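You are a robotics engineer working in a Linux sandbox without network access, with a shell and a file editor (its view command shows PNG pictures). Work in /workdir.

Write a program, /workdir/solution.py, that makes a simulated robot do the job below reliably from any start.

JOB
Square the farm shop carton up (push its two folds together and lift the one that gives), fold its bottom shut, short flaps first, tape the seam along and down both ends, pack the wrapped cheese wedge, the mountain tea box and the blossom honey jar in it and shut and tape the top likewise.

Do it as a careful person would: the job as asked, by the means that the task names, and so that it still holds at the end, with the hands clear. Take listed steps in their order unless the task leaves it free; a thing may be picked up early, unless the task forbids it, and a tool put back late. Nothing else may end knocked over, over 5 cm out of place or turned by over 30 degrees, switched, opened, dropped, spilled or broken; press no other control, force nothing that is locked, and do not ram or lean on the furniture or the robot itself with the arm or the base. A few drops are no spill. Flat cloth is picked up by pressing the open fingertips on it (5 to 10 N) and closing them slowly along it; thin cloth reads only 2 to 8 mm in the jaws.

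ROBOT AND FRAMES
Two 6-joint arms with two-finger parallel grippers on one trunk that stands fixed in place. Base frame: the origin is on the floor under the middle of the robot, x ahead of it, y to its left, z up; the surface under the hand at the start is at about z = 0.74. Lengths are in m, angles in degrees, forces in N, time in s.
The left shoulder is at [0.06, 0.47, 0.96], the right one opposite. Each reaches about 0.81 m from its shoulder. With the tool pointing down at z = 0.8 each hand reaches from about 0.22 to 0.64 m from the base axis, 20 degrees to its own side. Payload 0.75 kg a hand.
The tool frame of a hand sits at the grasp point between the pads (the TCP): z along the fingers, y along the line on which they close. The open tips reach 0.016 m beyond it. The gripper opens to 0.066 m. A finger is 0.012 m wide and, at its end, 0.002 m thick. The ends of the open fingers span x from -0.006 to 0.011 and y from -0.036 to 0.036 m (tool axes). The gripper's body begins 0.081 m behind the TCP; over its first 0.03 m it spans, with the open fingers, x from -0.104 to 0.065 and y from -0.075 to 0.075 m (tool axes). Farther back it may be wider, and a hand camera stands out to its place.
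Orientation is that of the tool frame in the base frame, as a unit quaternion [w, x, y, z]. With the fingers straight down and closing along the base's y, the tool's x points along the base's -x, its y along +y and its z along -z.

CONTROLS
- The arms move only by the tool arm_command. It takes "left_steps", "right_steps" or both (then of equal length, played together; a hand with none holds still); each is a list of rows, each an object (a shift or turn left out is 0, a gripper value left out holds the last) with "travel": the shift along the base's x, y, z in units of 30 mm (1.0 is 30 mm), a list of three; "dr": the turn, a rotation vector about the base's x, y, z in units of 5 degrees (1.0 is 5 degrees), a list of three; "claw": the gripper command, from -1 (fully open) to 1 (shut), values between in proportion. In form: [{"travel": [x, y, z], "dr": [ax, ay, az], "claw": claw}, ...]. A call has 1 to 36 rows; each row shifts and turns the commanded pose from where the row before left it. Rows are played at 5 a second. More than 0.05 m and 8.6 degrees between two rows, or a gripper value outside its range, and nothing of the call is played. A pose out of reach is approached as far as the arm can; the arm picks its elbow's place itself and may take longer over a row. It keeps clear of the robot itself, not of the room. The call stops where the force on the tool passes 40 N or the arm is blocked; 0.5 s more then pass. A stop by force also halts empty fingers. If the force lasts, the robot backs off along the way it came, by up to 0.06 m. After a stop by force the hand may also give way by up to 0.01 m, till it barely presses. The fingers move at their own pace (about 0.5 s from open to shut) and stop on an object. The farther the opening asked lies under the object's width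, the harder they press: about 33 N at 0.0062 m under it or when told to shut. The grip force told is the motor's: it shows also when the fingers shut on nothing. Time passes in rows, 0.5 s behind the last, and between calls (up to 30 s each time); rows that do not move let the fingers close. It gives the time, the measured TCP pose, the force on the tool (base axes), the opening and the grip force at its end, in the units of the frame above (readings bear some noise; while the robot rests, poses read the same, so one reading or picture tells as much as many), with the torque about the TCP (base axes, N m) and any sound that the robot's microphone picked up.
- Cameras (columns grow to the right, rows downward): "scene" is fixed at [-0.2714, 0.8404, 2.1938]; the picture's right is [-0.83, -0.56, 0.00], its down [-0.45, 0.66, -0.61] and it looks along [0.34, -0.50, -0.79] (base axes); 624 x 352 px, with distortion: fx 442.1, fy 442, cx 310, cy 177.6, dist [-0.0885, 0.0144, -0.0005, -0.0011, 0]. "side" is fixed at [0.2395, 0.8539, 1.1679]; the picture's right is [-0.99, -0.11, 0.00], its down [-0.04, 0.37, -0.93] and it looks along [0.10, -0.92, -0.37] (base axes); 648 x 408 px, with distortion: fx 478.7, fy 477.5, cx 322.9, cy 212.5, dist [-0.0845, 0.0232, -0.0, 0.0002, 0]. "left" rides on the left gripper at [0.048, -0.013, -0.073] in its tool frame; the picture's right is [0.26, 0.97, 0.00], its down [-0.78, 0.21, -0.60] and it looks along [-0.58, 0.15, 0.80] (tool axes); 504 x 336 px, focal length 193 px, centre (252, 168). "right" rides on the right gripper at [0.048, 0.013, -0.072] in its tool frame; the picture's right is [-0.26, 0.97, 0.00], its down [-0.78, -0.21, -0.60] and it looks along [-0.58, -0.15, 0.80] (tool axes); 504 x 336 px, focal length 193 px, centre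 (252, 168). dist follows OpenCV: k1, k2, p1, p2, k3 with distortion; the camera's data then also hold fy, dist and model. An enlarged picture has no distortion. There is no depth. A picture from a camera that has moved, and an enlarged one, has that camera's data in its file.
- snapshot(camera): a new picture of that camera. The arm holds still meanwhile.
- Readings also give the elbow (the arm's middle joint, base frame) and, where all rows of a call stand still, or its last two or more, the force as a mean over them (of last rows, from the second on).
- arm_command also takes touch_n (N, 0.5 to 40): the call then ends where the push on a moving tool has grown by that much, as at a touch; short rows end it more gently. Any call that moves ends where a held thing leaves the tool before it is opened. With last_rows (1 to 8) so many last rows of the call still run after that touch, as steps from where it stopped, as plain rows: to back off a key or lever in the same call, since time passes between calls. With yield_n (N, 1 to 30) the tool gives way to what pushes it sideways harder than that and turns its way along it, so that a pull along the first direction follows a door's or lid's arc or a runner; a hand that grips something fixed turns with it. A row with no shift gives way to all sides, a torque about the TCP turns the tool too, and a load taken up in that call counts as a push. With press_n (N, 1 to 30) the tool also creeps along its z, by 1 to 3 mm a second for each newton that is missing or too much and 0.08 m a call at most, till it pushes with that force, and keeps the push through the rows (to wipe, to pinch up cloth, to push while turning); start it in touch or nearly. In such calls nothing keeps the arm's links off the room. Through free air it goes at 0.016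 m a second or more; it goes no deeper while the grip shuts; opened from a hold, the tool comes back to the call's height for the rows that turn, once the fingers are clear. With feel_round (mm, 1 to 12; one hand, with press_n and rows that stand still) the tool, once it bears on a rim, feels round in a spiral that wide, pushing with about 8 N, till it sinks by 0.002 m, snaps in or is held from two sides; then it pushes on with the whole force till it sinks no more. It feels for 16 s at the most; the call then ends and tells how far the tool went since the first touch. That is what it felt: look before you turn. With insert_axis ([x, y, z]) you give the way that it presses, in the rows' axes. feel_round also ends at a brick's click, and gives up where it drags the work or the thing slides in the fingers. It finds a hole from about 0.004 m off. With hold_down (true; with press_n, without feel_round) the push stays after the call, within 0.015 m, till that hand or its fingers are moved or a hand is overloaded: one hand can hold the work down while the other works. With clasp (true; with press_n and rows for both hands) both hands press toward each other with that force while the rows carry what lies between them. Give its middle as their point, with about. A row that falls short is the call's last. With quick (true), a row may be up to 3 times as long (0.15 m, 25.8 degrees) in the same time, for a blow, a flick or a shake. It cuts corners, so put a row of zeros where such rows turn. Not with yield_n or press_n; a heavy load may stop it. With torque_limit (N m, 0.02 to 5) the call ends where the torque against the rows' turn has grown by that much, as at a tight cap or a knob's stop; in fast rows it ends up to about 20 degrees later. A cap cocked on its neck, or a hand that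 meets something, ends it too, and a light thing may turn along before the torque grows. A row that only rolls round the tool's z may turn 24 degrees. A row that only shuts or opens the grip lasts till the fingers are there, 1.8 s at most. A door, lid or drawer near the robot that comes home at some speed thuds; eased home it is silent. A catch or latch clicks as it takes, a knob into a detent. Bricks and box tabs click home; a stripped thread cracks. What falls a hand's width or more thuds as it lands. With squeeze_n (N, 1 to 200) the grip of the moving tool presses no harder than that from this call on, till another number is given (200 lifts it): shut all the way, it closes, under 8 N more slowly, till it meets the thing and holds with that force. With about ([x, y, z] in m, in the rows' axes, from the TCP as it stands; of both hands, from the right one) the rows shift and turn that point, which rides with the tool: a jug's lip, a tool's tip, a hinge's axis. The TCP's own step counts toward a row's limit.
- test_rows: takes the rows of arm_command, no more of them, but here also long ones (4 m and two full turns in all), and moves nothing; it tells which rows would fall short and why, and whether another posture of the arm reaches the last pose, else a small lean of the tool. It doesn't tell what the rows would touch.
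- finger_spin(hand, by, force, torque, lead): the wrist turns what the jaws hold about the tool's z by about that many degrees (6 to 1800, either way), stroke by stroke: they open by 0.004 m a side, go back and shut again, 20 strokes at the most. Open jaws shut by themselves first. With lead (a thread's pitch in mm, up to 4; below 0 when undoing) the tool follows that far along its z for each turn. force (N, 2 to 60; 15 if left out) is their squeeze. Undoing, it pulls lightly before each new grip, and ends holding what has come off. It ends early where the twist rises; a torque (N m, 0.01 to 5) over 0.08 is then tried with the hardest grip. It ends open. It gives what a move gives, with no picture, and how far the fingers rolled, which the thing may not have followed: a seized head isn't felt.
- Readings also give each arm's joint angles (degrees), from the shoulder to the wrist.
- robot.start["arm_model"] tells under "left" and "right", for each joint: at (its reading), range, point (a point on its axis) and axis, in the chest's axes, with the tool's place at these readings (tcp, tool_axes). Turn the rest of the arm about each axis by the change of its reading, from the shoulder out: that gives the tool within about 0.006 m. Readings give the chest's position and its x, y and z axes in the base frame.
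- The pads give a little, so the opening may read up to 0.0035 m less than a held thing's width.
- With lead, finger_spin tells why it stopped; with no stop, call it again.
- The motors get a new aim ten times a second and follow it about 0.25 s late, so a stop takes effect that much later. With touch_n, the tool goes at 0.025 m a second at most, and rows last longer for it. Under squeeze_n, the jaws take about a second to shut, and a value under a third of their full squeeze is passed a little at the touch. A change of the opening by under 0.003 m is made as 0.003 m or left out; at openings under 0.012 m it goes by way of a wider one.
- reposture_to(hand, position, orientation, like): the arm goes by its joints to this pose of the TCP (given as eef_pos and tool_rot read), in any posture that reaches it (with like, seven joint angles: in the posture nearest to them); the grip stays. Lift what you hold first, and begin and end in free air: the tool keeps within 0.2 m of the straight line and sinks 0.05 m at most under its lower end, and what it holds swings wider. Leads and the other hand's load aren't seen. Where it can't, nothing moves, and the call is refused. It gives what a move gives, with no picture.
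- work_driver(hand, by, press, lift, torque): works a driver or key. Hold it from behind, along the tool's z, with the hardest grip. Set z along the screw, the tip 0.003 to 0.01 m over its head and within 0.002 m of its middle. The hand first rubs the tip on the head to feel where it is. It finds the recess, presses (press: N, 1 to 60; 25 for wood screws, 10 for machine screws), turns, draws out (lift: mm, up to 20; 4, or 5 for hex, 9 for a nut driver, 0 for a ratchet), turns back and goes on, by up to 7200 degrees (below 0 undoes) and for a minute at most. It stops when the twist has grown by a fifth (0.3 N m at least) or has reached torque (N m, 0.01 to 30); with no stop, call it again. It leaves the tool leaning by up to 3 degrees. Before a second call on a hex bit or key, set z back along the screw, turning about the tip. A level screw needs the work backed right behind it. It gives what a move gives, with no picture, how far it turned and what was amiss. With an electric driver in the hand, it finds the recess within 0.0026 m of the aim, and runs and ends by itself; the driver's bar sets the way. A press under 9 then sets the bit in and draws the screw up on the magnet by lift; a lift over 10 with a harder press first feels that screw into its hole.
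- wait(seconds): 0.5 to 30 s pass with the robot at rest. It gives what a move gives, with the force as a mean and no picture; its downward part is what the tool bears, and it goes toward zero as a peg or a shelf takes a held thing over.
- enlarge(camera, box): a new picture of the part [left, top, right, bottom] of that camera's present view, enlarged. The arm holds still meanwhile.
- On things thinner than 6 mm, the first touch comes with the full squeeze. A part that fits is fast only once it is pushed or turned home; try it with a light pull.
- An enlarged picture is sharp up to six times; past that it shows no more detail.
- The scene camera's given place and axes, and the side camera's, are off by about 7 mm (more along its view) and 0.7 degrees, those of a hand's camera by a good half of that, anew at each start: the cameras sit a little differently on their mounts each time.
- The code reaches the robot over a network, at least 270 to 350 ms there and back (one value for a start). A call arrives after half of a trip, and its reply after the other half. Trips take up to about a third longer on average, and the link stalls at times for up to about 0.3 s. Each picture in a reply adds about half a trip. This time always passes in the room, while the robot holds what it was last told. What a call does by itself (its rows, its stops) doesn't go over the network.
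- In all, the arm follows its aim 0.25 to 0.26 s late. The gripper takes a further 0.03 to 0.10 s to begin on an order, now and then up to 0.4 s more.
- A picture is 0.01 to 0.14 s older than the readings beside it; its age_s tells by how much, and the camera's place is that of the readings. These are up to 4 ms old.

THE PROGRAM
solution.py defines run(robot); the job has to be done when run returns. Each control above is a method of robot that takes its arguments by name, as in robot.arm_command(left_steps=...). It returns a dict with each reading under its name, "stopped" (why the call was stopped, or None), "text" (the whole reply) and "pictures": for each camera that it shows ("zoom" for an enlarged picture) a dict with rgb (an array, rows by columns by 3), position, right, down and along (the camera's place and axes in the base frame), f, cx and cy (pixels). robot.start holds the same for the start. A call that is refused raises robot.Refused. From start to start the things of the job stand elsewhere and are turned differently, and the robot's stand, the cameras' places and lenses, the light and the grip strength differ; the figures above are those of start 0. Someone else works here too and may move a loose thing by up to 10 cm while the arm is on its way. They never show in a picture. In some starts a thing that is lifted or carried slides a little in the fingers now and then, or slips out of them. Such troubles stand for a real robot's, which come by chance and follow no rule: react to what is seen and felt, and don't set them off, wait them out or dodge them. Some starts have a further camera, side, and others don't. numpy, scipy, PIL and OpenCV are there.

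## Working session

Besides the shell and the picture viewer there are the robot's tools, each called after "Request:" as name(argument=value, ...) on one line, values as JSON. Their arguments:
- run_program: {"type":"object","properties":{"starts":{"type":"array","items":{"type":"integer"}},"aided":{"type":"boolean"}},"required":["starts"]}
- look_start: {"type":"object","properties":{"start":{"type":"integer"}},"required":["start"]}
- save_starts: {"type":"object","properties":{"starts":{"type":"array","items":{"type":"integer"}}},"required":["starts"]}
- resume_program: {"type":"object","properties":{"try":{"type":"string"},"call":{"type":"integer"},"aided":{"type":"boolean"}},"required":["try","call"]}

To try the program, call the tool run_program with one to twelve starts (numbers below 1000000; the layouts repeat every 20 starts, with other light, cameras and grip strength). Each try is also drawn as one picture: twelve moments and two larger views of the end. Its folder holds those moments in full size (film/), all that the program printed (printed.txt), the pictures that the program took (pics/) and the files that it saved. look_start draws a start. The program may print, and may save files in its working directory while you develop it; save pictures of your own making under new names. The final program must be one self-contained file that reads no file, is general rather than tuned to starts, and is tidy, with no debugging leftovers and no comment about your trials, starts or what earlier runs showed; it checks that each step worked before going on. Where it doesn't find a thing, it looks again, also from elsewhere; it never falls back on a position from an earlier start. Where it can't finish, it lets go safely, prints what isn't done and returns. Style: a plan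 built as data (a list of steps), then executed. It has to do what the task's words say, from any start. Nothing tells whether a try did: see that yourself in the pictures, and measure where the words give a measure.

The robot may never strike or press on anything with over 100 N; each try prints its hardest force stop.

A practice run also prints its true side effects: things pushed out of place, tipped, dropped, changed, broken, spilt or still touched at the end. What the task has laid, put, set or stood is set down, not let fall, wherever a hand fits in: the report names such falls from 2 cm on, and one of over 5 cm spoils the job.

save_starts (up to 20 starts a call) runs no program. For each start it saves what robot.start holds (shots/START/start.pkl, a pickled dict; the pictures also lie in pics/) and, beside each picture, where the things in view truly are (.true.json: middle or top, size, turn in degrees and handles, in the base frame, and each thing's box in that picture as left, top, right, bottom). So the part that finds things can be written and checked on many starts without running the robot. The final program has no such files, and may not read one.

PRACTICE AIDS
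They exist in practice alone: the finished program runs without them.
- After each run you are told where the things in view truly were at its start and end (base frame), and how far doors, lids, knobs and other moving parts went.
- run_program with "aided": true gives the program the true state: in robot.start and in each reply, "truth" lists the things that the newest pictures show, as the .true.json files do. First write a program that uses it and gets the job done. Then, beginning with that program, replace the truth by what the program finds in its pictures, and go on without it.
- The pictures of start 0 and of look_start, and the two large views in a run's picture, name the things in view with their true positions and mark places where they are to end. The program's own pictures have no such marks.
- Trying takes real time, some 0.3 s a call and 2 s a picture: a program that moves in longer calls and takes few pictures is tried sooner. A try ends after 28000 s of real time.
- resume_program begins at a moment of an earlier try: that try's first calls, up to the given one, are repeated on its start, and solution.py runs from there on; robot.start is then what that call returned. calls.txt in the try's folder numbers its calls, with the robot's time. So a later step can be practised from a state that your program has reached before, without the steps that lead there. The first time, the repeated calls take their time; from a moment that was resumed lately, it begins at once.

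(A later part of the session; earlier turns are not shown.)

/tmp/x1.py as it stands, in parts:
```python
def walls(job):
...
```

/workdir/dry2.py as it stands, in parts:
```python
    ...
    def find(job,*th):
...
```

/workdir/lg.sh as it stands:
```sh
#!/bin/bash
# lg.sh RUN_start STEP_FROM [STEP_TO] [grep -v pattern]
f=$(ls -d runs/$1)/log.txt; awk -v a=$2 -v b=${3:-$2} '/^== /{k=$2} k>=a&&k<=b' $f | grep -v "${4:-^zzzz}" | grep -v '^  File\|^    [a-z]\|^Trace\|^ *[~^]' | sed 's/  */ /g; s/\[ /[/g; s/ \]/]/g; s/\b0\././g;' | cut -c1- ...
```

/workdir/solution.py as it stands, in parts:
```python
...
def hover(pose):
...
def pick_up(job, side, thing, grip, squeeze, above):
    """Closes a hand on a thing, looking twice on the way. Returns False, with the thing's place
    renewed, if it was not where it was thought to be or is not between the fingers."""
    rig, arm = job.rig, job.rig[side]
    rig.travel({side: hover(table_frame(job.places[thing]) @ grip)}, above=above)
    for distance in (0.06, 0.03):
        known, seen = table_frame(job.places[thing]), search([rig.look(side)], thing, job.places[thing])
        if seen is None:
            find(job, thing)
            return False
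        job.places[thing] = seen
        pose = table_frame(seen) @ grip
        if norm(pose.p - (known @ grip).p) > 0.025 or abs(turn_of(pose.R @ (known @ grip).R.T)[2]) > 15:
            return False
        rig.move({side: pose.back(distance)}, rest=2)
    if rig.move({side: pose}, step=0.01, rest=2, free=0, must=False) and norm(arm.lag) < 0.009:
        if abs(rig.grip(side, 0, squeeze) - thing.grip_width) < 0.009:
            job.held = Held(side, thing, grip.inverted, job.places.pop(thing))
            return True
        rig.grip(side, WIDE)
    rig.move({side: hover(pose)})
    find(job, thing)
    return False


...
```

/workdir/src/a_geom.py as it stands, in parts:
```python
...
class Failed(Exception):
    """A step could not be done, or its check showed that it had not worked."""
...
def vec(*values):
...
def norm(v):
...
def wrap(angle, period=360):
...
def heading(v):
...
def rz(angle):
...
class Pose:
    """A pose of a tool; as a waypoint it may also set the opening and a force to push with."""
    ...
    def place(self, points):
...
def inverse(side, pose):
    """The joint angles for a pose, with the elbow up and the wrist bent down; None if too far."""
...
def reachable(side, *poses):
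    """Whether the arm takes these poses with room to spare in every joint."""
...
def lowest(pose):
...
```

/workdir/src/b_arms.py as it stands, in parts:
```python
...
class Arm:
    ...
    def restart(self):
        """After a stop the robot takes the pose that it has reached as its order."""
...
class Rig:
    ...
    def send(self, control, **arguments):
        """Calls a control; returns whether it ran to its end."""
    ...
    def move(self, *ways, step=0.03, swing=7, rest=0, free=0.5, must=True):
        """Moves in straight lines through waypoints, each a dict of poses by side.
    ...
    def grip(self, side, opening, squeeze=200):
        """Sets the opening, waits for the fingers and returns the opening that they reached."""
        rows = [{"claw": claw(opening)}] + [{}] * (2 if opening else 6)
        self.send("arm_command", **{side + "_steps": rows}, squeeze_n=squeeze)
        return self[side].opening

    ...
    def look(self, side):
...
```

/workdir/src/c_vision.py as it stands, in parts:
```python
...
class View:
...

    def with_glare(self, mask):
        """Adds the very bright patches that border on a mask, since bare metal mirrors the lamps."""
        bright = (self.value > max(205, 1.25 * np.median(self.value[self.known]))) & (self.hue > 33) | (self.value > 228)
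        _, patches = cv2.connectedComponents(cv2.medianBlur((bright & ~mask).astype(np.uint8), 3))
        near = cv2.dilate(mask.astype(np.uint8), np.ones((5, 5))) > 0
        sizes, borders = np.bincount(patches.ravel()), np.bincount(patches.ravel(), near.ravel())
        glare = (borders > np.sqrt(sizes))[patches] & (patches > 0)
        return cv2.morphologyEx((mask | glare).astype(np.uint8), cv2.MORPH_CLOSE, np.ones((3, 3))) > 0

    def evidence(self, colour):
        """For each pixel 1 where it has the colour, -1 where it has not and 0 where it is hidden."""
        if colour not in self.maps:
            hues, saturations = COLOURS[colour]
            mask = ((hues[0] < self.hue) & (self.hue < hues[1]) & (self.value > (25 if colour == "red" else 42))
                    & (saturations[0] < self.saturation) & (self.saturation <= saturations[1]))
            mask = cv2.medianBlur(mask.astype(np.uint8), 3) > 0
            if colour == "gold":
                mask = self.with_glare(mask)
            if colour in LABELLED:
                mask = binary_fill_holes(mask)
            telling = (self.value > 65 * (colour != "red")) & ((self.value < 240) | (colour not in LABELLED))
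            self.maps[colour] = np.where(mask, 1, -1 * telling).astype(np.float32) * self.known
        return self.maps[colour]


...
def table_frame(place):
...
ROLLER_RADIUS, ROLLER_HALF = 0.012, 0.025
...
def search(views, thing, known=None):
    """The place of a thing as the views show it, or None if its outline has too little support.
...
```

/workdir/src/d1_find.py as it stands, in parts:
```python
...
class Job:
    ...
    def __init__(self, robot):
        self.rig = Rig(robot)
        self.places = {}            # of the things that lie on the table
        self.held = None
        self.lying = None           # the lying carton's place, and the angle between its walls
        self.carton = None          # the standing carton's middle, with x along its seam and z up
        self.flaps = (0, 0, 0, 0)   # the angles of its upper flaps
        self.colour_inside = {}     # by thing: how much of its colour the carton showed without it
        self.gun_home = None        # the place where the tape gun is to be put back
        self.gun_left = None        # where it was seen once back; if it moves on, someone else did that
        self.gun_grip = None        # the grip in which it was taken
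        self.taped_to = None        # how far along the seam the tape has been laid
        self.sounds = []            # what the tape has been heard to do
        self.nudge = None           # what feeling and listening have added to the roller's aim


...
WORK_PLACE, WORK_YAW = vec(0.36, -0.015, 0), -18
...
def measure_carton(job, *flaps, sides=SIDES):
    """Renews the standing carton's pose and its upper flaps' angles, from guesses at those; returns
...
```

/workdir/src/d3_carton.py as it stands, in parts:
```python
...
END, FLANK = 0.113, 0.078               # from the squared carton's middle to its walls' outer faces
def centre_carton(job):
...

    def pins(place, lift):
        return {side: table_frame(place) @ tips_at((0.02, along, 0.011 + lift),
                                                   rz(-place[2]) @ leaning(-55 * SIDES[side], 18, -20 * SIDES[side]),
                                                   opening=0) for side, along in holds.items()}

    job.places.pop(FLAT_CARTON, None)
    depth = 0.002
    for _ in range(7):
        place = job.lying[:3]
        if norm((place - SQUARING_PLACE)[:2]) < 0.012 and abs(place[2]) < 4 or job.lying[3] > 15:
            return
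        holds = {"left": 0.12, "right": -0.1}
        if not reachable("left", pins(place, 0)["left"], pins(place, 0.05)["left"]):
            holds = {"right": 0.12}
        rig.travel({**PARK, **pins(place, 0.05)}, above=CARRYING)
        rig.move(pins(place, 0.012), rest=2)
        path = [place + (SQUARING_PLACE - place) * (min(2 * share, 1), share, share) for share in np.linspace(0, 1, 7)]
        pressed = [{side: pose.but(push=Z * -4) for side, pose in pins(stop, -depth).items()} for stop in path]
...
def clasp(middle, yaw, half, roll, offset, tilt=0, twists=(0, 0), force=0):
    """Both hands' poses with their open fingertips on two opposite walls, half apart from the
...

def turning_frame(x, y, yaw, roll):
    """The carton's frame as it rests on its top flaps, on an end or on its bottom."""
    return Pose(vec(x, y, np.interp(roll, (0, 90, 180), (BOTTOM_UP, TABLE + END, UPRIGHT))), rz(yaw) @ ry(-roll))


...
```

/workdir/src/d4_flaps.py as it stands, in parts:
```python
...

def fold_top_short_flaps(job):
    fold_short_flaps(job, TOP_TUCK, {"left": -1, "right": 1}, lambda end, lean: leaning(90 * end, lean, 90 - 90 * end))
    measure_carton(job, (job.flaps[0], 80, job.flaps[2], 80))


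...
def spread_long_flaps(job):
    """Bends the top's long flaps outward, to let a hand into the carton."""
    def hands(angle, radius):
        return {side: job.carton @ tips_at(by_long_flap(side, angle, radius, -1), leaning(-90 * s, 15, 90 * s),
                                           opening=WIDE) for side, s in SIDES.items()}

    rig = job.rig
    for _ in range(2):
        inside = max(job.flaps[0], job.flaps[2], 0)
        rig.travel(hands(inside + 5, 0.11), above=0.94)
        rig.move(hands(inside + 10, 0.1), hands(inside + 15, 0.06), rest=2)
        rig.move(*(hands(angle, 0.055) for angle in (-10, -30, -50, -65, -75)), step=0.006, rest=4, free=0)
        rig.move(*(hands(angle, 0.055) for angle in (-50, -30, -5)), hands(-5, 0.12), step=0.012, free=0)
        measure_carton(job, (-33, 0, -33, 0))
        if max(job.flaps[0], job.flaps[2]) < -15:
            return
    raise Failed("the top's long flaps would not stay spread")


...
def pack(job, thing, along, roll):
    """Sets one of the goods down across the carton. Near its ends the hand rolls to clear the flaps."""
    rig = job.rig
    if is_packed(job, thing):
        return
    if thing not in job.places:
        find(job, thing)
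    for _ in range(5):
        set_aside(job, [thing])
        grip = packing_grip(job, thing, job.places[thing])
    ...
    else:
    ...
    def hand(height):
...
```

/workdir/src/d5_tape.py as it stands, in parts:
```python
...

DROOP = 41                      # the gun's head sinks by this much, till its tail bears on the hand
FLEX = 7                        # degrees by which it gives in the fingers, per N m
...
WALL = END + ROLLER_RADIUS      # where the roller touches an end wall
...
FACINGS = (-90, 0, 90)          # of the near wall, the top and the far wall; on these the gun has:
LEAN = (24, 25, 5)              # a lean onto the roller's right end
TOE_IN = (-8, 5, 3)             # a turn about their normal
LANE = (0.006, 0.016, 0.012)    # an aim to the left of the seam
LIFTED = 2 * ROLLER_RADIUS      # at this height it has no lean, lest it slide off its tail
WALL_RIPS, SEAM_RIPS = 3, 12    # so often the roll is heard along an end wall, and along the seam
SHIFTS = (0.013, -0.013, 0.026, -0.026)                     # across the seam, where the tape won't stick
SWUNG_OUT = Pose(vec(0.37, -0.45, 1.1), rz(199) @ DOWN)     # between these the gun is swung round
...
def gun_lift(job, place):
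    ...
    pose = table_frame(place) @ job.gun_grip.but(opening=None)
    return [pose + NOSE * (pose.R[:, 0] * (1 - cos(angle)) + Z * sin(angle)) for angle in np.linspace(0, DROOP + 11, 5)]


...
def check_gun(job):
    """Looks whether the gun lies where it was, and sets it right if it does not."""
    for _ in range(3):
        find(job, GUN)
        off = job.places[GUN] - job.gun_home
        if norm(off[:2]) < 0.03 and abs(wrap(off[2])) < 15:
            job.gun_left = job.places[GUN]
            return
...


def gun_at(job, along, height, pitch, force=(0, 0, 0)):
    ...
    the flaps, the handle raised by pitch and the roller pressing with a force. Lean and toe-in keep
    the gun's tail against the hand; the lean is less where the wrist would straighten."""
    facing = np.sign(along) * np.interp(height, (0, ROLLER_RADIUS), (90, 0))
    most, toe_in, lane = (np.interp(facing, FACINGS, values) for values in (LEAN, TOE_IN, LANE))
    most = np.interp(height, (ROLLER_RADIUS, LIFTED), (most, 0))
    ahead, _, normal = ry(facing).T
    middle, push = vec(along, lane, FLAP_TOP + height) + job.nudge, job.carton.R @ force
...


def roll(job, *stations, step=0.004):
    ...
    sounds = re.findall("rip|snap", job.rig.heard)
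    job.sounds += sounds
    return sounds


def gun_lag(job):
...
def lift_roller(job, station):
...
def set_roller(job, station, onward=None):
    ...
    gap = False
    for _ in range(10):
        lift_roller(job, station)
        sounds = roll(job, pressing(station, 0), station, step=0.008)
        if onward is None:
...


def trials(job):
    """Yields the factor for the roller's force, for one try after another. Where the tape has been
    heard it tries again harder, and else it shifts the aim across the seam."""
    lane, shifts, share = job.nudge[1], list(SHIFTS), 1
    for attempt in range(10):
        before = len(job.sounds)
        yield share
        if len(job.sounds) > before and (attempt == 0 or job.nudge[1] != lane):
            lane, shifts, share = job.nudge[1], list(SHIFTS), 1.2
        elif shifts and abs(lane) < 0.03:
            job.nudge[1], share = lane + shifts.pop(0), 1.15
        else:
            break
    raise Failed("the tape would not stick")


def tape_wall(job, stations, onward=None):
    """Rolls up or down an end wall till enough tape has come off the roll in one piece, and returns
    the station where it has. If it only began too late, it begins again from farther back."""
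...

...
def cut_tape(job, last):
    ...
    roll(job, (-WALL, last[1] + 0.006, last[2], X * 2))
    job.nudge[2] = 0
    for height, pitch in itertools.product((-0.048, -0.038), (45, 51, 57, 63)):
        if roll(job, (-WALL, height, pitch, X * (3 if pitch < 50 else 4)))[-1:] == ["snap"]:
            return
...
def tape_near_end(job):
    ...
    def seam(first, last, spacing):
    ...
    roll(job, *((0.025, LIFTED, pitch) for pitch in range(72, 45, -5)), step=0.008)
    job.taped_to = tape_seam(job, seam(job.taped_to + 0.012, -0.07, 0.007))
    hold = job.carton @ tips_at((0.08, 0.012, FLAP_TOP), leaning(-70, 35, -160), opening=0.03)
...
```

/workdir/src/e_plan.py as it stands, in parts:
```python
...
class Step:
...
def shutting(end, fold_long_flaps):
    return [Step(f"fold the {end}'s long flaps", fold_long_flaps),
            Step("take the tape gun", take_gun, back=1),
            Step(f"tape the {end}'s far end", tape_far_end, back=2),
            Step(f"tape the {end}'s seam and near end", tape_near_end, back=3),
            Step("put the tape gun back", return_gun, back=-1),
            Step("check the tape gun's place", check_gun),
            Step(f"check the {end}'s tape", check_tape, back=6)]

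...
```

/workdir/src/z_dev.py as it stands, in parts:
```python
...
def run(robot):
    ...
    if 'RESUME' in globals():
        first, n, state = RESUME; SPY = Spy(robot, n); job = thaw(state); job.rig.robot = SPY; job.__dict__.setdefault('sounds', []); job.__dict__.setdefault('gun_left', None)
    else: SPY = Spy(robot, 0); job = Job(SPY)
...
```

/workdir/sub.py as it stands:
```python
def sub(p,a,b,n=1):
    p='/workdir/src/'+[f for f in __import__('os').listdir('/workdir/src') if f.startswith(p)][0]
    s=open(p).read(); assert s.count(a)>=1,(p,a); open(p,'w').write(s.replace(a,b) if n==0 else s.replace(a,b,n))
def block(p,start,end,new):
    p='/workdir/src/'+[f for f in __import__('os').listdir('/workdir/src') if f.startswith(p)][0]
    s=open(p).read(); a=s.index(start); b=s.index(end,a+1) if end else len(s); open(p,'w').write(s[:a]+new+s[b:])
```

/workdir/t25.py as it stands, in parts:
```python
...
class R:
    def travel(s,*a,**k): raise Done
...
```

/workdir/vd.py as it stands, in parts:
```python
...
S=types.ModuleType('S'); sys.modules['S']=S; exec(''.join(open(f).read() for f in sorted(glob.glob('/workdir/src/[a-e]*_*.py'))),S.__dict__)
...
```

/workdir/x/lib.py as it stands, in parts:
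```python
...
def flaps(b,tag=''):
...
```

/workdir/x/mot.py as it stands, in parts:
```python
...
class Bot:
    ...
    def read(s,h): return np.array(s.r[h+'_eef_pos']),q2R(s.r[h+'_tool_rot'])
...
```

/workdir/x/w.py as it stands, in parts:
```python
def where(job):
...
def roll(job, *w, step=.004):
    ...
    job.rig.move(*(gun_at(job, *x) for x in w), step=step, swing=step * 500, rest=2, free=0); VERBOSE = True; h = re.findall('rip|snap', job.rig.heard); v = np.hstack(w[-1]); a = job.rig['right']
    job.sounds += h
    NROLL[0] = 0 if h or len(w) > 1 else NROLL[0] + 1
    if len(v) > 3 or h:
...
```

View /workdir/v/a.png

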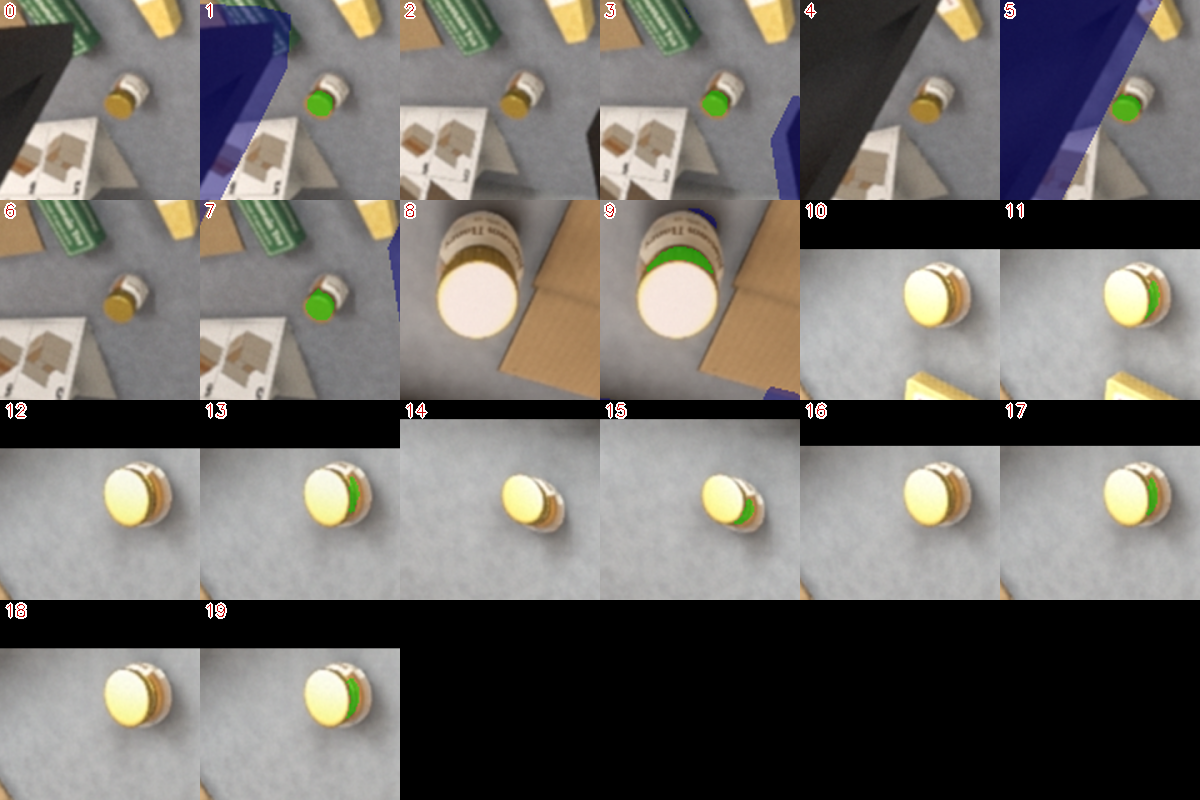

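```bash
cd /workdir; python3 - <<'E'
from sub import *
block('c_','    def with_glare','    def evidence','''    def with_glare(self, mask):
        """Adds the small bright patches that border on a mask, since bare metal mirrors the lamps."""
        least = np.where(self.hue > 33, max(195, 1.2 * np.median(self.value)), 228)
        _, patches = cv2.connectedComponents(cv2.medianBlur(((self.value > least) & ~mask).astype(np.uint8), 3))
        near = cv2.dilate(mask.astype(np.uint8), np.ones((7, 7)))
        sizes, borders = np.bincount(patches.ravel()), np.bincount(patches.ravel(), near.ravel())
        glare = ((borders > 0.5 * np.sqrt(sizes)) & (sizes < 3500))[patches]
        return cv2.morphologyEx((mask | glare).astype(np.uint8), cv2.MORPH_CLOSE, np.ones((4, 4))[1:, 1:]) > 0

''')
sub('c_','np.ones((4, 4))[1:, 1:]','np.ones((3, 3))')
E
python3 t33.py JAR show | cut -c1-900; python3 t33.py CHEESE | cut -c1-700; python3 t33.py TEA | cut -c1-700;  python3 t33.py GUN | cut -c1-700
```

```text
151 views; err [ 5.509  8.337 11.766] bad 15 [('085_start9', 49, 'far', None), ('085_start9', 51, 'far', None), ('085_start9', 53, 'far', None), ('085_start7', 86, 'far', None), ('084_start1', 49, 'far', None), ('083_start2', 53, 'far', None), ('083_start14', 425, 'far', None), ('083_start14', 444, 'far', None), ('079_start10', 383, 'far', None), ('079_start10', 402, 'far', None), ('075_start8', 346, 'far', 0.177), ('074_start8', 327, 'far', None), ('068_start8', 46, 'far', None), ('068_start8', 63, 'far', 0.022), ('068_start8', 83, 'close', None)]
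111 views; err [ 4.891  9.926 11.508] bad 8 [('085_start6', 67, 'far', None), ('085_start6', 69, 'far', None), ('085_start4', 154, 'far', None), ('085_start11', 65, 'far', None), ('085_start11', 67, 'close', None), ('049_start3', 99, 'close', None), ('049_start3', 103, 'close', None), ('049_start3', 105, 'close', None)]
100 views; err [ 4.412  9.257 11.442] bad 8 [('085_start9', 359, 'far', None), ('085_start9', 377, 'far', None), ('084_start1', 362, 'far', None), ('084_start1', 380, 'far', None), ('084_start1', 383, 'far', None), ('083_start14', 425, 'far', None), ('083_start0', 431, 'far', None), ('074_start8', 327, 'far', None)]
49 views; err [ 3.841  9.608 15.701] bad 20 [('085_start9', 91, 'far', None), ('085_start9', 93, 'far', None), ('085_start9', 104, 'far', None), ('085_start6', 65, 'far', None), ('084_start5', 66, 'far', None), ('084_start5', 68, 'far', None), ('083_start2', 64, 'far', None), ('083_start14', 64, 'far', None), ('083_start14', 66, 'far', None), ('068_start8', 50, 'far', None), ('068_start8', 52, 'far', None), ('068_start8', 63, 'far', None), ('067_start8', 50, 'far', None), ('067_start8', 73, 'far', None), ('067_start8', 75, 'far', None), ('052_start14', 69, 'far', None), ('052_start14', 71, 'far', None), ('052_start14', 93, 'far', None), ('052_start14', 111, 'far', None), ('049_start10', 56, 
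```

```bash
cd /workdir; W=150 ./lg.sh 085_start6 7 10 "TEXT None\|search\|^ c[0-9]* [lr] " | head -48; grep -A1 "  cal " runs/085_start6/log.txt | cut -c1-150
```

```text
== 7 fold the bottom's long flaps (call 167)
 TRUE c174 [.366 -.02 .867] hd -20.3 Zz -1.00 th 92 bbf=90 fbf=90 ftf=2 lbf=94 rbf=92
 carton [.362 -.016 -18.872 88.466 86.033 84.324 86.578 87.548] support [.86]
== 8 take the tape gun (call 174)
 c186 TEXT stopped in row 3 (right hand): the held thing left the tool; the commanded pose is now the measured one {}
== 9 tape the bottom's far end (call 189)
 HELD c193 tape gun [1. -2. 5.] sup .59 err mm [-6. 3. -2.]
c196 125 0 -45 f9 e -2 -1 -3 M-1.2 @124 11 -48 p80 ax 2 3 in -6 3 7 C -6 -7 1 R
c199 125 0 -31 f9 e -2 0 -4 M-1.0 @124 13 -35 p80 ax 1 3 in -5 3 7 C -7 -6 1 R
c202 125 0 -17 f9 e -1 0 -3 M-.8 @123 12 -20 p80 ax 0 3 in -5 3 6 C -7 -6 1 R
c206 91 0 12 f10 e 12 -4 -22 M-.5 @125 7 -3 p67 ax 0 -17 in -2 2 3 C -8 -10 -2 
c210 86 0 12 f10 e 12 -5 -19 M-.5 @123 9 -1 p66 ax 3 -16 in -5 2 3 C -8 -12 -3 
c214 81 0 12 f10 e 12 -5 -16 M-.8 @124 14 4 p65 ax 2 -17 in -2 3 5 C -9 -12 -3 
c218 76 0 12 f10 e 0 -1 -3 M-.5 @95 27 16 p68 ax 2 -19 in -3 3 2 C -9 -12 -3 
..c222 55 0 12 f10 e 2 -3 -4 M-.8 @79 25 15 p68 ax 3 -19 in -3 4 3 C -9 -12 -3 
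..c226 34 0 12 f10 e 5 -2 -4 M-.6 @60 24 15 p68 ax 2 -19 in -2 3 2 C -9 -12 -3 
.c231 76 13 12 f12 e 1 0 -3 M-.4 @94 38 15 p69 ax 1 -20 in -2 3 2 C -8 -12 -3 
..c235 55 13 12 f12 e 4 -3 -3 M-.4 @81 34 15 p67 ax 2 -19 in -2 3 3 C -8 -12 -3 
..c239 34 13 12 f12 e 7 -3 -4 M-.7 @63 33 15 p67 ax 2 -19 in -2 3 2 C -8 -12 -3 
.c244 76 -13 12 f12 e 3 -1 -3 M-1.0 @95 23 16 p69 ax 3 -20 in -2 4 2 C -7 -20 -5 
..c248 55 -13 12 f12 e 4 -1 -4 M-.7 @78 23 16 p69 ax 3 -19 in -1 4 2 C -7 -21 -5 
..c252 34 -13 12 f12 e 4 -2 -4 M-.5 @56 22 15 p69 ax 2 -20 in -1 3 2 C -7 -22 -5 
.c257 76 26 12 f12 e 3 0 -2 M-.5 @90 64 16 p70 ax 2 -21 in -1 4 2 C -7 -20 -5 
..c261 55 26 12 f12 e 5 -2 -3 M-.5 @77 56 15 p69 ax 3 -18 in -2 3 2 C -7 -20 -5 
..c265 34 26 12 f12 e 7 -4 -3 M-.6 @58 53 15 p68 ax 2 -19 in -1 3 2 C -7 -20 -5 
c268 27 26 24 f0 e 0 0 -3 M0.0 @45 69 20 p70 ax 2 -2 in -2 3 2 C -7 -19 -5 S
c271 76 26 12 f12 e 3 -1 -3 M-.6 @91 61 16 p70 ax 1 -20 in 0 3 2 C -7 -20 -5 
..c275 55 26 12 f12 e 6 -3 -3 M-.5 @77 56 16 p69 ax 2 -20 in -1 3 2 C -7 -20 -5 
..c279 34 26 12 f12 e 9 -3 -4 M-.6 @61 54 16 p68 ax 3 -19 in -2 3 3 C -7 -20 -5 
.c284 76 39 12 f12 e 3 0 -1 M-.6 @90 77 18 p69 ax 2 -21 in -1 4 2 C -7 -20 -5 
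..c288 55 39 12 f12 e 9 -2 -3 M-.7 @80 73 17 p68 ax 1 -20 in 0 3 2 C -7 -20 -5 
..c292 34 39 12 f12 e 7 -2 -3 M-.6 @55 68 16 p69 ax 3 -20 in -2 3 2 C -7 -20 -5 
.c297 76 13 12 f12 e 3 -1 -3 M-.4 @92 48 16 p70 ax 1 -20 in 0 3 2 C -7 -20 -5 
..c301 55 13 12 f12 e 7 -3 -4 M-.5 @81 46 16 p68 ax 2 -20 in 0 4 3 C -7 -20 -5 
..c305 34 13 12 f12 e 9 -3 -4 M-.6 @61 44 16 p68 ax 2 -19 in 0 3 2 C -7 -20 -5 
.c310 76 52 12 f12 e 2 2 -19 M-.6 @80 103 -3 p73 ax 7 -19 in -1 3 2 C -11 -32 -11 
c314 71 52 12 f12 e 3 2 -32 M-.2 @69 110 -16 p75 ax 10 -18 in 0 4 2 C -10 -39 -15 
c318 66 52 12 f12 e 4 1 -33 M-.2 @64 107 -18 p75 ax 11 -17 in -1 3 2 C -10 -40 -16 
c322 61 52 12 f12 e 4 1 -36 M-.0 @57 107 -21 p76 ax 12 -16 in -1 3 2 C -10 -41 -17 
c326 56 52 12 f12 e 3 2 -35 M-.3 @47 107 -21 p77 ax 12 -16 in 0 3 1 C -9 -42 -18 
c330 51 52 12 f12 e 6 -1 -36 M-.2 @46 107 -21 p77 ax 12 -17 in 0 3 1 C -9 -43 -19 
c334 46 52 12 f12 e 5 1 -36 M-.0 @40 106 -22 p77 ax 14 -17 in -1 3 2 C -9 -44 -19 
c338 41 52 12 f12 e 5 1 -36 M-.3 @33 106 -22 p77 ax 14 -16 in -1 3 1 C -8 -44 -20 
c342 36 52 12 f12 e 5 -1 -34 M-.1 @27 108 -18 p78 ax 14 -17 in 0 4 1 C -8 -46 -21 
c346 31 52 12 f12 e 4 1 -34 M-.2 @19 107 -19 p78 ax 12 -18 in 2 3 1 C -8 -47 -21 
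 FAILED c348 the roller would not stay on the carton ['tape_far_end:1800', 'tape_seam:1760', 'set_roller:1716']
 TRUE c364 [.325 -.045 .866] hd -39.9 Zz -1.00 th 92 bbf=53 fbf=53 lbf=94 rbf=92
 carton [.321 -.044 -38.399 87.632 54.45 80.072 89.087 82.494] support [.75]
   cal [  0.451  -0.142 -19.123] support 0.92 [0.9 0.9 0.8 0.9 0.9 0.9 0.9 0.8 0.8 0.9 0.8 0.9 0.9 0.7 0.9 0.9 0.9 0.9] 
     [-0.9  0.1 -0.1  4.1  2.9  1.9] [ 1.5  0.4 -0.  -1.8 -1.2 -3.2]
```

```bash
cd /workdir; W=170 ./lg.sh 085_start6 8 8 "search" | sed -n 6,14p | cut -c1-150; for s in 6 9; do grep -A3 "HELD.*tape gun" runs/085_start$s/log.txt | grep "HELD\|@" | sed 's/  */ /g' | awk '/HELD/{h=$0; n=0; next} n==0{print h, "|", substr($0, index($0,"@")); n=1}' | cut -c1-170; done; W=110 ./lg.sh 085_start9 9 10 "TEXT None\|search\|^ c[0-9]* [lr] " | awk 'NR%2==1' | head -16;  W=110 ./lg.sh 085_start9 22 23 "TEXT None\|search\|^ c[0-9]* [lr] " | head -52
```

```text
 c182 r [.308 -.456 .82] e [-. -.6 .5] [-.2 .4 .] F [2 0 5] w .066 q [2 2 141 2 39 164]
 c184 r [.308 -.456 .79] e [-.1 -1.1 .6] [-.2 .1 -.4] F [2 0 4] w .066 q [2 8 142 2 31 165]
 c185 r [.306 -.456 .759] e [-1.7 -1.1 -.3] [-.1 .2 -.3] F [2 1 4] w .066 q [2 14 143 2 24 165]
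 c186 TEXT stopped in row 3 (right hand): the held thing left the tool; the commanded pose is now the measured one {}
 c187 r [.378 -.428 .911] e [.4 -1. -2.3] [-.2 .4 .] F [-8 -1 -6] w .0223 q [6 0 119 2 62 169]
 c189 r [.374 -.451 1.1] e [3.7 -.5 -.4] [-.3 .2 -.4] F [0 0 -10] M [-.2 . .] w .0221 q [2 -8 92 2 98 168]
== 8 take the tape gun (call 371)
 c372 r [.299 -.42 1.063] e [-.8 -.1 3.1] [.6 -.6 -.1] F [6 1 3] w .066 q [10 -22 112 2 91 4]
 c373 r [.272 -.456 1.078] e [-1.4 . 1.7] [.2 -.1 -.2] F [6 0 4] w .066 q [14 -30 116 -11 93 20]
 HELD c193 tape gun [ 1. -2. 5.] sup 0.59 err mm [-6. 3. -2.] | @124 11 -48 p80 ax 2 3 in -6 3 7 C -6 -7 1 R
 HELD c390 tape gun [ 1. -5. 12.] sup 0.39 err mm [ 2. 10. -7.] | @126 -6 -42 p79 ax 4 7 in -6 -0 7 C 2 -1 -1 R
 HELD c509 tape gun [-0. -5. 14.] sup 0.46 err mm [ 2. 9. -7.] | @126 -15 -40 p82 ax 1 6 in -6 -0 6 C -18 8 2 R
 HELD c613 tape gun [-2. -1. 7.] sup 0.76 err mm [-2. 8. -4.] | @123 10 -43 p79 ax 3 4 in -4 2 7 C 1 -5 -2 R
 HELD c774 tape gun [-3. -2. 13.] sup 0.76 err mm [-0. 8. -4.] | @124 3 -42 p78 ax 3 4 in -4 2 8 C 5 0 -1 R
 HELD c187 tape gun [-2. -1. 10.] sup 0.91 err mm [ 1. 6. -6.] | @123 10 -41 p80 ax 3 5 in -4 1 6 C -9 -11 -1 R
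 HELD c460 tape gun [ 1. -1. 1.] sup 0.58 err mm [-8. -4. -1.] | @127 14 -49 p80 ax 3 2 in -8 4 6 C -10 -3 2 R
 HELD c696 tape gun [-2. -1. 10.] sup 0.91 err mm [ 2. 7. -6.] | @125 -3 -41 p80 ax -1 5 in -1 1 7 C -5 -3 -0 R
== 9 tape the bottom's far end (call 183)
c190 125 0 -45 f9 e 1 -2 -3 M-1.3 @123 10 -41 p80 ax 3 5 in -4 1 6 C -9 -11 -1 R
c196 125 0 -17 f9 e 1 -1 -4 M-.9 @125 10 -14 p80 ax 4 5 in -5 1 7 C -9 -11 -1 R
c204 70 0 12 f10 e 1 -2 -5 M-.2 @82 7 15 p69 ax -0 -18 in -2 2 2 C -9 -10 -1 R
c211 35 0 12 f10 e 4 -2 -6 M-.3 @56 5 15 p68 ax -1 -18 in -1 1 2 C -9 -10 -1 R
c218 47 0 12 f10 e 3 0 -2 M-.9 @52 12 15 p45 ax -2 -20 in -1 1 1 C -9 -8 -2 
c226 5 0 12 f10 e 5 1 -3 M-.9 @17 9 16 p41 ax -2 -20 in -1 1 2 C -9 -8 -2 R
c233 -30 0 12 f10 e 4 1 -3 M-.8 @-21 12 15 p40 ax -2 -21 in -0 2 2 C -9 -8 -2 R
c240 -65 0 12 f10 e 4 1 -4 M-.9 @-54 9 16 p37 ax -2 -20 in -1 1 3 C -9 -8 -2 R
..c250 -77 0 12 f10 e 6 2 -4 M-1.0 @-65 12 16 p36 ax -2 -20 in -1 1 3 C -9 -11 -2 
..c256 -93 0 12 f10 e 4 1 -4 M-.9 @-84 14 15 p35 ax -3 -21 in -0 2 2 C -9 -11 -2 
c264 -129 0 -16 f7 e 17 2 0 M0.3 @-95 1 15 p11 ax 20 9 in -0 1 0 C -9 -11 -1 
c272 -129 0 -26 f7 e -4 -3 1 M0.9 @-130 10 -12 p17 ax 21 4 in 3 2 -3 C -6 -12 0 
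..c282 -129 13 -26 f8 e -3 -3 2 M1.0 @-130 21 -14 p17 ax 20 4 in 3 2 -4 C -6 -12 1 
c292 -129 -13 -26 f8 e 0 -2 1 M1.0 @-130 -2 -18 p18 ax 18 3 in 4 2 -5 C -5 -13 1 R
c299 -129 -13 -61 f8 e -2 -3 0 M0.9 @-130 -3 -47 p17 ax 19 5 in 3 1 -5 C -4 -13 2 R
== 22 tape the top's far end (call 456)
 HELD c460 tape gun [1. -1. 1.] sup .58 err mm [-8. -4. -1.]
c463 125 0 -45 f9 e 0 -2 -4 M-1.3 @127 14 -49 p80 ax 3 2 in -8 4 6 C -10 -3 2 R
c466 125 0 -31 f9 e 1 -2 -9 M-1.0 @128 10 -40 p80 ax 4 3 in -9 4 7 C -10 -3 2 R
c470 125 0 -10 f9 e 1 -2 -6 M-.9 @127 11 -16 p81 ax 3 3 in -8 4 6 C -10 -3 2 R
c472 125 0 24 f0 e 4 1 -15 M0.3 @160 20 11 p69 ax 2 0 in -8 4 5 C -10 -3 2 S
c475 91 0 12 f10 e 13 -7 -30 M-.3 @127 1 -11 p68 ax 2 -10 in -7 4 4 C -10 -3 2 
c479 86 0 12 f10 e 15 -7 -25 M-.6 @126 3 -7 p67 ax 2 -10 in -7 4 4 C -10 -3 2 
c483 81 0 12 f10 e 14 -8 -20 M-.8 @125 2 -1 p66 ax 2 -9 in -7 4 5 C -10 -3 2 R
c487 76 0 12 f10 e 1 -2 -6 M-.4 @103 19 13 p67 ax 1 -12 in -5 4 4 C -10 -3 2 
..c491 55 0 12 f10 e 6 -4 -7 M-.3 @90 16 13 p66 ax 2 -10 in -6 4 4 C -10 -3 2 
..c495 34 0 12 f10 e 7 -4 -6 M-.3 @72 16 13 p66 ax 3 -9 in -7 4 4 C -10 -3 2 
.c500 76 0 12 f12 e 1 -1 -6 M-.5 @102 16 13 p67 ax 3 -12 in -7 4 3 C -10 -3 2 
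c504 55 0 12 f12 e 6 -3 -6 M-.5 @88 15 13 p67 ax 2 -10 in -6 4 3 C -10 -3 2 R
c506 48 0 12 f12 e 7 -4 -7 M-.5 @86 15 14 p66 ax 1 -10 in -5 4 4 C -10 -3 2 R
c510 27 0 12 f12 e 8 -4 -7 M-.4 @67 14 13 p66 ax 2 -9 in -6 4 4 C -10 -3 2 R
c514 6 0 12 f12 e 9 -4 -7 M-.4 @46 16 13 p66 ax 2 -9 in -6 4 4 C -10 -3 2 R
== 23 tape the top's seam and near end (call 515)
c519 18 0 12 f10 e 2 0 -4 M-1.0 @29 21 16 p43 ax -1 -21 in -3 4 1 C -10 -3 2 
..c523 -3 0 12 f10 e 5 -1 -6 M-.8 @15 21 16 p40 ax -1 -21 in -3 4 2 C -10 -3 2 
..c527 -24 0 12 f10 e 4 -2 -4 M-.8 @-6 20 16 p38 ax -2 -21 in -3 4 3 C -10 -3 2 
.c532 18 13 12 f12 e 2 -1 -2 M-1.2 @29 35 15 p43 ax -2 -22 in -2 4 1 C -10 -3 2 
..c536 -3 13 12 f12 e 6 -2 -6 M-1.1 @19 32 17 p39 ax -3 -22 in -1 4 4 C -10 -3 2 
..c540 -24 13 12 f12 e 6 -1 -6 M-1.0 @-2 30 15 p38 ax -3 -21 in -2 4 4 C -10 -3 2 
.c545 18 -13 12 f12 e 2 -1 -1 M-1.3 @28 9 15 p44 ax -3 -22 in -1 4 1 C -10 -3 2 
..c549 -3 -13 12 f12 e 5 -2 -3 M-.7 @14 6 15 p41 ax -3 -21 in -1 4 3 C -10 -3 2 
..c553 -24 -13 12 f12 e 7 -3 -6 M-1.1 @-2 4 16 p38 ax -3 -21 in -1 4 4 C -10 -3 2 
c556 -31 -13 24 f0 e 2 -2 -2 M0.3 @-2 20 26 p38 ax -3 -3 in 0 4 1 C -10 -3 2 SR
c558 18 -13 24 f0 e 3 -2 -10 M0.1 @47 14 17 p42 ax -3 -2 in -1 4 1 C -10 -3 2 S
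c560 18 -13 12 f12 e 3 -2 0 M-1.3 @28 9 15 p44 ax -3 -22 in -1 4 1 C -10 -3 2 
..c564 -3 -13 12 f12 e 6 -2 -3 M-1.1 @17 5 15 p40 ax -3 -21 in -1 4 3 C -10 -3 2 
..c568 -24 -13 12 f12 e 6 -2 -4 M-1.0 @0 2 16 p38 ax -3 -21 in -1 4 5 C -10 -3 2 
c571 -31 -13 24 f0 e 3 -3 0 M0.3 @1 17 28 p38 ax -4 -3 in 0 4 1 C -10 -3 2 R
c573 18 0 24 f0 e 3 -3 -1 M0.2 @48 29 25 p42 ax -4 -3 in 0 4 1 C -10 -3 2 S
c575 18 0 12 f12 e 3 -3 1 M-1.3 @32 21 16 p43 ax -3 -23 in 0 4 2 C -10 -3 2 
..c579 -3 0 12 f12 e 5 -3 -2 M-1.0 @19 17 16 p40 ax -4 -22 in 0 4 3 C -10 -3 2 
..c583 -24 0 12 f12 e 7 -4 -4 M-1.0 @1 14 15 p38 ax -4 -21 in -1 4 4 C -10 -3 2 
.c588 18 0 12 f12 e 3 -2 2 M-1.4 @30 22 16 p44 ax -4 -23 in 1 4 1 C -10 -3 2 
..c592 -3 0 12 f12 e 7 -3 -2 M-1.1 @21 16 16 p40 ax -4 -22 in 0 4 4 C -10 -3 2 
..c596 -24 0 12 f12 e 6 -4 -3 M-1.1 @-0 14 15 p38 ax -4 -21 in -1 4 4 C -10 -3 2 
.c601 18 13 12 f12 e 4 -4 2 M-1.4 @33 36 17 p43 ax -3 -23 in 0 5 1 C -10 -3 2 
..c605 -3 13 12 f12 e 6 -3 -2 M-1.0 @23 30 17 p39 ax -4 -22 in 0 4 4 C -10 -3 2 
..c609 -24 13 12 f12 e 9 -4 -3 M-1.0 @5 28 15 p38 ax -4 -21 in -1 4 5 C -10 -3 2 
.c614 18 -13 12 f12 e 5 -3 3 M-1.4 @34 8 16 p44 ax -4 -23 in 0 4 1 C -10 -3 2 
..c618 -3 -13 12 f12 e 8 -4 -1 M-1.4 @22 4 16 p40 ax -4 -23 in 0 4 3 C -10 -3 2 
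..c622 -24 -13 12 f12 e 8 -5 -2 M-1.1 @6 1 16 p38 ax -4 -21 in -1 4 5 C -10 -3 2 
c625 -31 -13 24 f0 e 5 -5 2 M0.3 @5 14 26 p38 ax -4 -3 in 0 3 1 C -10 -3 2 R
c627 18 -13 24 f0 e 5 -4 -7 M0.2 @52 10 15 p42 ax -4 -2 in 0 4 1 C -10 -3 2 S
c629 18 -13 12 f12 e 5 -4 4 M-1.2 @37 7 16 p43 ax -4 -23 in 0 4 2 C -10 -3 2 
..c633 -3 -13 12 f12 e 8 -5 -1 M-1.0 @25 6 17 p39 ax -4 -23 in 1 5 4 C -10 -3 2 
..c637 -24 -13 12 f12 e 9 -5 -1 M-1.1 @4 6 15 p38 ax -3 -23 in 0 5 4 C -10 -3 2 
c640 -31 -13 24 f0 e 5 -6 3 M0.3 @12 17 33 p36 ax -3 -4 in 0 5 3 C -10 -3 2 R
```

```bash
cd /workdir
python3 - <<'E'
from sub import *
sub('d5','DROOP = 41 ','DROOP = 42 ')
sub('d5','DROOP + 11','DROOP + 10')
sub('d5','LEAN = (24, 25, 5) ','LEAN = (22, 22, 5) ')
sub('d5','LANE = (0.006, 0.016, 0.012)','LANE = (0.004, 0.013, 0.009)')
sub('d5','''    most = np.interp(height, (ROLLER_RADIUS, LIFTED), (most, 0))
''','''    most = np.interp(height, (ROLLER_RADIUS, LIFTED), (most + 150 * job.nudge[1], 0))
''')
sub('d5','''    the gun's tail against the hand; the lean is less where the wrist would straighten."""''','''    the gun's tail against the hand. The lean goes with the nudge across the seam, as both make up
    for a misjudged droop, and it is less where the wrist would straighten."""''')
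sub('d5','''    job.sounds += sounds
    return sounds
''','''    job.sounds += sounds
    job.stuck |= "rip" in sounds and len(stations[-1]) > 3
    return sounds
''')
block('d5','def trials(job):','def tape_wall','''def trials(job):
    """Yields the factor for the roller's force, for one try after another. Where the tape has
    stuck it tries again harder, and else it shifts the aim across the seam."""
    lane, shifts, share = job.nudge[1], list(SHIFTS), 1
    for attempt in range(10):
        job.stuck = False
        yield share
        if job.stuck and (attempt == 0 or job.nudge[1] != lane):
            lane, shifts, share = job.nudge[1], list(SHIFTS), 1.2
            continue
        shifts = [shift for shift in shifts if abs(lane + shift) < 0.035]
        if not shifts:
            break
        job.nudge[1], share = lane + shifts.pop(0), 1.15
    raise Failed("the tape would not stick")


''')
sub('d5','SHIFTS = (0.013, -0.013, 0.026, -0.026)                     #','SHIFTS = (-0.012, 0.012, -0.024, 0.024)                     #')
sub('d5','''    for _ in range(10):
        lift_roller(job, station)
        sounds''','''    for _ in range(7):
        lift_roller(job, station)
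        sounds''')
sub('d5','''    job.nudge[2] = 0
    roll(job, (WALL, -0.005, 76), (WALL, LIFTED, 74))
''','''    job.nudge[[0, 2]] = -0.01, 0        # the push has left the gun tipped in the fingers
    roll(job, (WALL + 0.008, -0.005, 76), (WALL, LIFTED, 74))
''')
sub('d5','seam(job.taped_to + 0.012, -0.07, 0.007)','seam(job.taped_to + 0.018, -0.07, 0.007)')
sub('d1','''        self.nudge = None ''','''        self.stuck = False          # whether it has been heard under the pressed roller
        self.nudge = None ''')
sub('b_','''        self.send("arm_command", **{side + "_steps": rows}, squeeze_n=squeeze)
        return''','''        for _ in range(3):
            if self.send("arm_command", **{side + "_steps": rows}, squeeze_n=squeeze):
                break
            self[side].restart()
        return''')
sub('d2','''        known, seen = table_frame(job.places[thing]), search([rig.look(side)], thing, job.places[thing])
        if seen is None:
            find(job, thing)
            return False
        job.places[thing] = seen
''','''        known, seen = table_frame(job.places[thing]), search([rig.look(side)], thing, job.places[thing])
        if seen is None:
            find(job, thing)
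            if norm(job.places[thing][:2] - known.p[:2]) > 0.012:
                return False
            seen = job.places[thing]
            rig.travel({side: hover(known @ grip)}, above=above)
        seen[2] = heading(known.R[:, 0]) + wrap(seen[2] - heading(known.R[:, 0]), thing.turns.stop - thing.turns.start)
        job.places[thing] = seen
''')
sub('d3','''def turning_frame(''','''def place_carton(job):
    """If the standing carton has strayed from the work place, slides it back by its long walls."""
    def hands(share, gap, lift=0.0, force=0):
        middle = start.p + (WORK_PLACE - start.p) * (share, share, 0) + Z * lift
        return clasp(middle, yaw + (WORK_YAW - yaw) * share, FLANK + gap, 180, Z * 0, 25, force=force)

    rig = job.rig
    for _ in range(3):
        start, yaw = job.carton, heading(job.carton.R[:, 0])
        if norm((start.p - WORK_PLACE)[:2]) < 0.028 and abs(yaw - WORK_YAW) < 10:
            return
        rig.travel(hands(0, 0.075, 0.06), above=start.p[2] + 0.14)
        rig.move(hands(0, 0.04), hands(0, 0.01), step=0.02, rest=2)
        rig.move(hands(0, 0, force=4), *(hands(share, 0, force=4) for share in np.linspace(0.2, 1, 5)), hands(1, 0.012),
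                 step=0.006, swing=3, free=0)
        rig.move(hands(1, 0.04), hands(1, 0.075, 0.06), step=0.02)
        job.carton = Pose(WORK_PLACE + Z * start.p[2], rz(WORK_YAW))
        measure_carton(job)
    raise Failed("the carton could not be brought back to the work place")


def turning_frame(''')
sub('e_','''    return [Step(f"fold the {end}'s long flaps", fold_long_flaps),
            Step("take the tape gun", take_gun, back=1),
            Step(f"tape the {end}'s far end", tape_far_end, back=2),
            Step(f"tape the {end}'s seam and near end", tape_near_end, back=3),''','''    return [Step("have the carton at the work place", place_carton),
            Step(f"fold the {end}'s long flaps", fold_long_flaps, back=1),
            Step("take the tape gun", take_gun, back=2),
            Step(f"tape the {end}'s far end", tape_far_end, back=3),
            Step(f"tape the {end}'s seam and near end", tape_near_end, back=4),''')
sub('e_','check_tape, back=6)','check_tape, back=7)')
sub('d4','''    if thing not in job.places:
        find(job, thing)
''','''    place_carton(job)
    if thing not in job.places:
        find(job, thing)
''')
sub('d4','''def fold_top_short_flaps(job):
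''','''def fold_top_short_flaps(job):
    place_carton(job)
''')
sub('d4','''    for _ in range(2):
        inside = max(job.flaps[0], job.flaps[2], 0)
        rig.travel(hands(inside + 5, 0.11), above=0.94)
        rig.move(hands(inside + 10, 0.1), hands(inside + 15, 0.06), rest=2)''','''    for _ in range(2):
        place_carton(job)
        inward = max(job.flaps[0], job.flaps[2], 0)
        rig.travel(hands(inward + 5, 0.11), above=0.94)
        rig.move(hands(inward + 10, 0.1), hands(inward + 15, 0.06), rest=2)''')
s=open('x/w.py').read().replace("job.sounds += h\n","job.sounds += h; job.stuck |= 'rip' in h and len(w[-1]) > 3\n"); open('x/w.py','w').write(s)
sub('z_',"job.__dict__.setdefault('gun_left', None)","job.__dict__.setdefault('stuck', False)")
E
cat > t34.py <<'E'
from vd import *
bad=0;n=0
for z in (S.UPRIGHT,S.BOTTOM_UP):
  for dx,dy,dyaw in S.block((-.07,-.035,0,.05,.1),(-.1,0,.1),(-25,0,25)):
    if np.hypot(dx,dy)>.115: continue
    r=[]
    for gap,lift in ((.075,.06),(.04,0),(0,0)):
        H=S.clasp(S.WORK_PLACE+S.vec(dx,dy,z+lift),S.WORK_YAW+dyaw,S.FLANK+gap,180,S.Z*0,25)
        for s,p in H.items():
            if not S.reachable(s,p): r.append((s[0],S.inverse(s,p) is not None and S.inverse(s,p).round().astype(int).tolist()))
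            if S.inside(S.PLATFORM,p.place(S.HAND_POINTS)): r.append(s[0]+' platform')
    n+=1
    if r: bad+=1; print(z,dx,dy,dyaw,r[-1])
print(bad,n)
E
python3 t34.py | tail -25
```

```text
0.7925 0.05 -0.1 -25.0 ('r', [43, 33, 145, 176, 63, -180])
0.7925 0.05 -0.1 0.0 ('r', [19, 34, 134, 122, 58, -169])
0.7925 0.05 0.0 -25.0 ('r', [57, 35, 129, -168, 50, 176])
0.7925 0.05 0.0 0.0 ('r', [36, 37, 123, 136, 50, -165])
0.7925 0.05 0.1 -25.0 ('r', [65, 42, 109, -153, 38, 166])
0.7925 0.05 0.1 0.0 ('r', [45, 39, 116, 144, 44, -165])
0.7925 0.1 0.0 -25.0 ('r', [50, 37, 123, -176, 45, 179])
0.8665 -0.07 0.0 -25.0 ('r', [80, 16, 141, -137, 47, 163])
0.8665 -0.07 0.0 0.0 ('r', [53, 15, 144, 156, 45, -171])
0.8665 -0.035 -0.1 -25.0 ('r', [63, 9, 158, -161, 53, 175])
0.8665 -0.035 -0.1 0.0 ('r', [27, 11, 152, 128, 54, -166])
0.8665 -0.035 0.0 -25.0 ('r', [73, 17, 139, -145, 44, 165])
0.8665 -0.035 0.0 0.0 ('r', [47, 17, 139, 147, 44, -166])
0.8665 -0.035 0.1 0.0 ('r', [58, 25, 122, 157, 33, -167])
0.8665 -0.035 0.1 25.0 ('l', [-10, -1, 146, -88, 60, 141])
0.8665 0.0 -0.1 -25.0 ('r', [54, 10, 155, -172, 50, 178])
0.8665 0.0 -0.1 0.0 ('r', [15, 12, 151, 115, 56, -163])
0.8665 0.0 0.0 -25.0 ('r', [66, 18, 137, -154, 42, 168])
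0.8665 0.0 0.0 0.0 ('r', [38, 16, 141, 136, 47, -163])
0.8665 0.0 0.1 0.0 ('r', [52, 23, 126, 148, 37, -163])
0.8665 0.05 -0.1 -25.0 ('r', [43, 13, 148, 176, 46, -178])
0.8665 0.05 0.0 -25.0 ('r', [57, 21, 132, -165, 38, 172])
0.8665 0.05 0.1 -25.0 ('l', [-12, 71, 17, -63, 119, 102])
0.8665 0.1 0.0 -25.0 ('r', [50, 24, 125, -175, 34, 177])
44 66
```

```bash
cd /workdir; cat > t34.py <<'E'
from vd import *
import itertools
C=[(z,dx,dy,dw) for z in (S.UPRIGHT,S.BOTTOM_UP) for dx,dy,dw in S.block((-.06,-.03,0,.05,.1),(-.1,-.05,0,.05,.1),(-25,0,25)) if np.hypot(dx,dy)<.115]
for side in 'left','right':
  for tilt in (25,35,45,55):
    out=[]
    for roll in (180,150,135,210,0,30,-30):
        ok=0
        for z,dx,dy,dw in C:
            P=[S.clasp(S.WORK_PLACE+S.vec(dx,dy,z+lift),S.WORK_YAW+dw,S.FLANK+gap,roll,S.Z*0,tilt if abs(roll)>90 else -tilt)[side] for gap,lift in ((.06,.05),(0,0))]
            ok+=S.reachable(side,*P) and not any(S.inside(S.PLATFORM,p.place(S.HAND_POINTS)) or S.lowest(p)<.745 for p in P)
        out.append('%d:%d'%(roll,100*ok/len(C)))
    print(side,tilt,*out)
E
python3 t34.py
```

```text
left 25 180:73 150:65 135:58 210:23 0:40 30:40 -30:34
left 35 180:83 150:64 135:54 210:27 0:84 30:76 -30:64
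left 45 180:85 150:60 135:51 210:39 0:84 30:73 -30:61
left 55 180:86 150:57 135:46 210:55 0:86 30:66 -30:57
right 25 180:49 150:63 135:69 210:16 0:28 30:24 -30:30
right 35 180:62 150:73 135:76 210:23 0:58 30:49 -30:69
right 45 180:69 150:84 135:85 210:32 0:62 30:56 -30:80
right 55 180:76 150:92 135:86 210:46 0:71 30:55 -30:85
```

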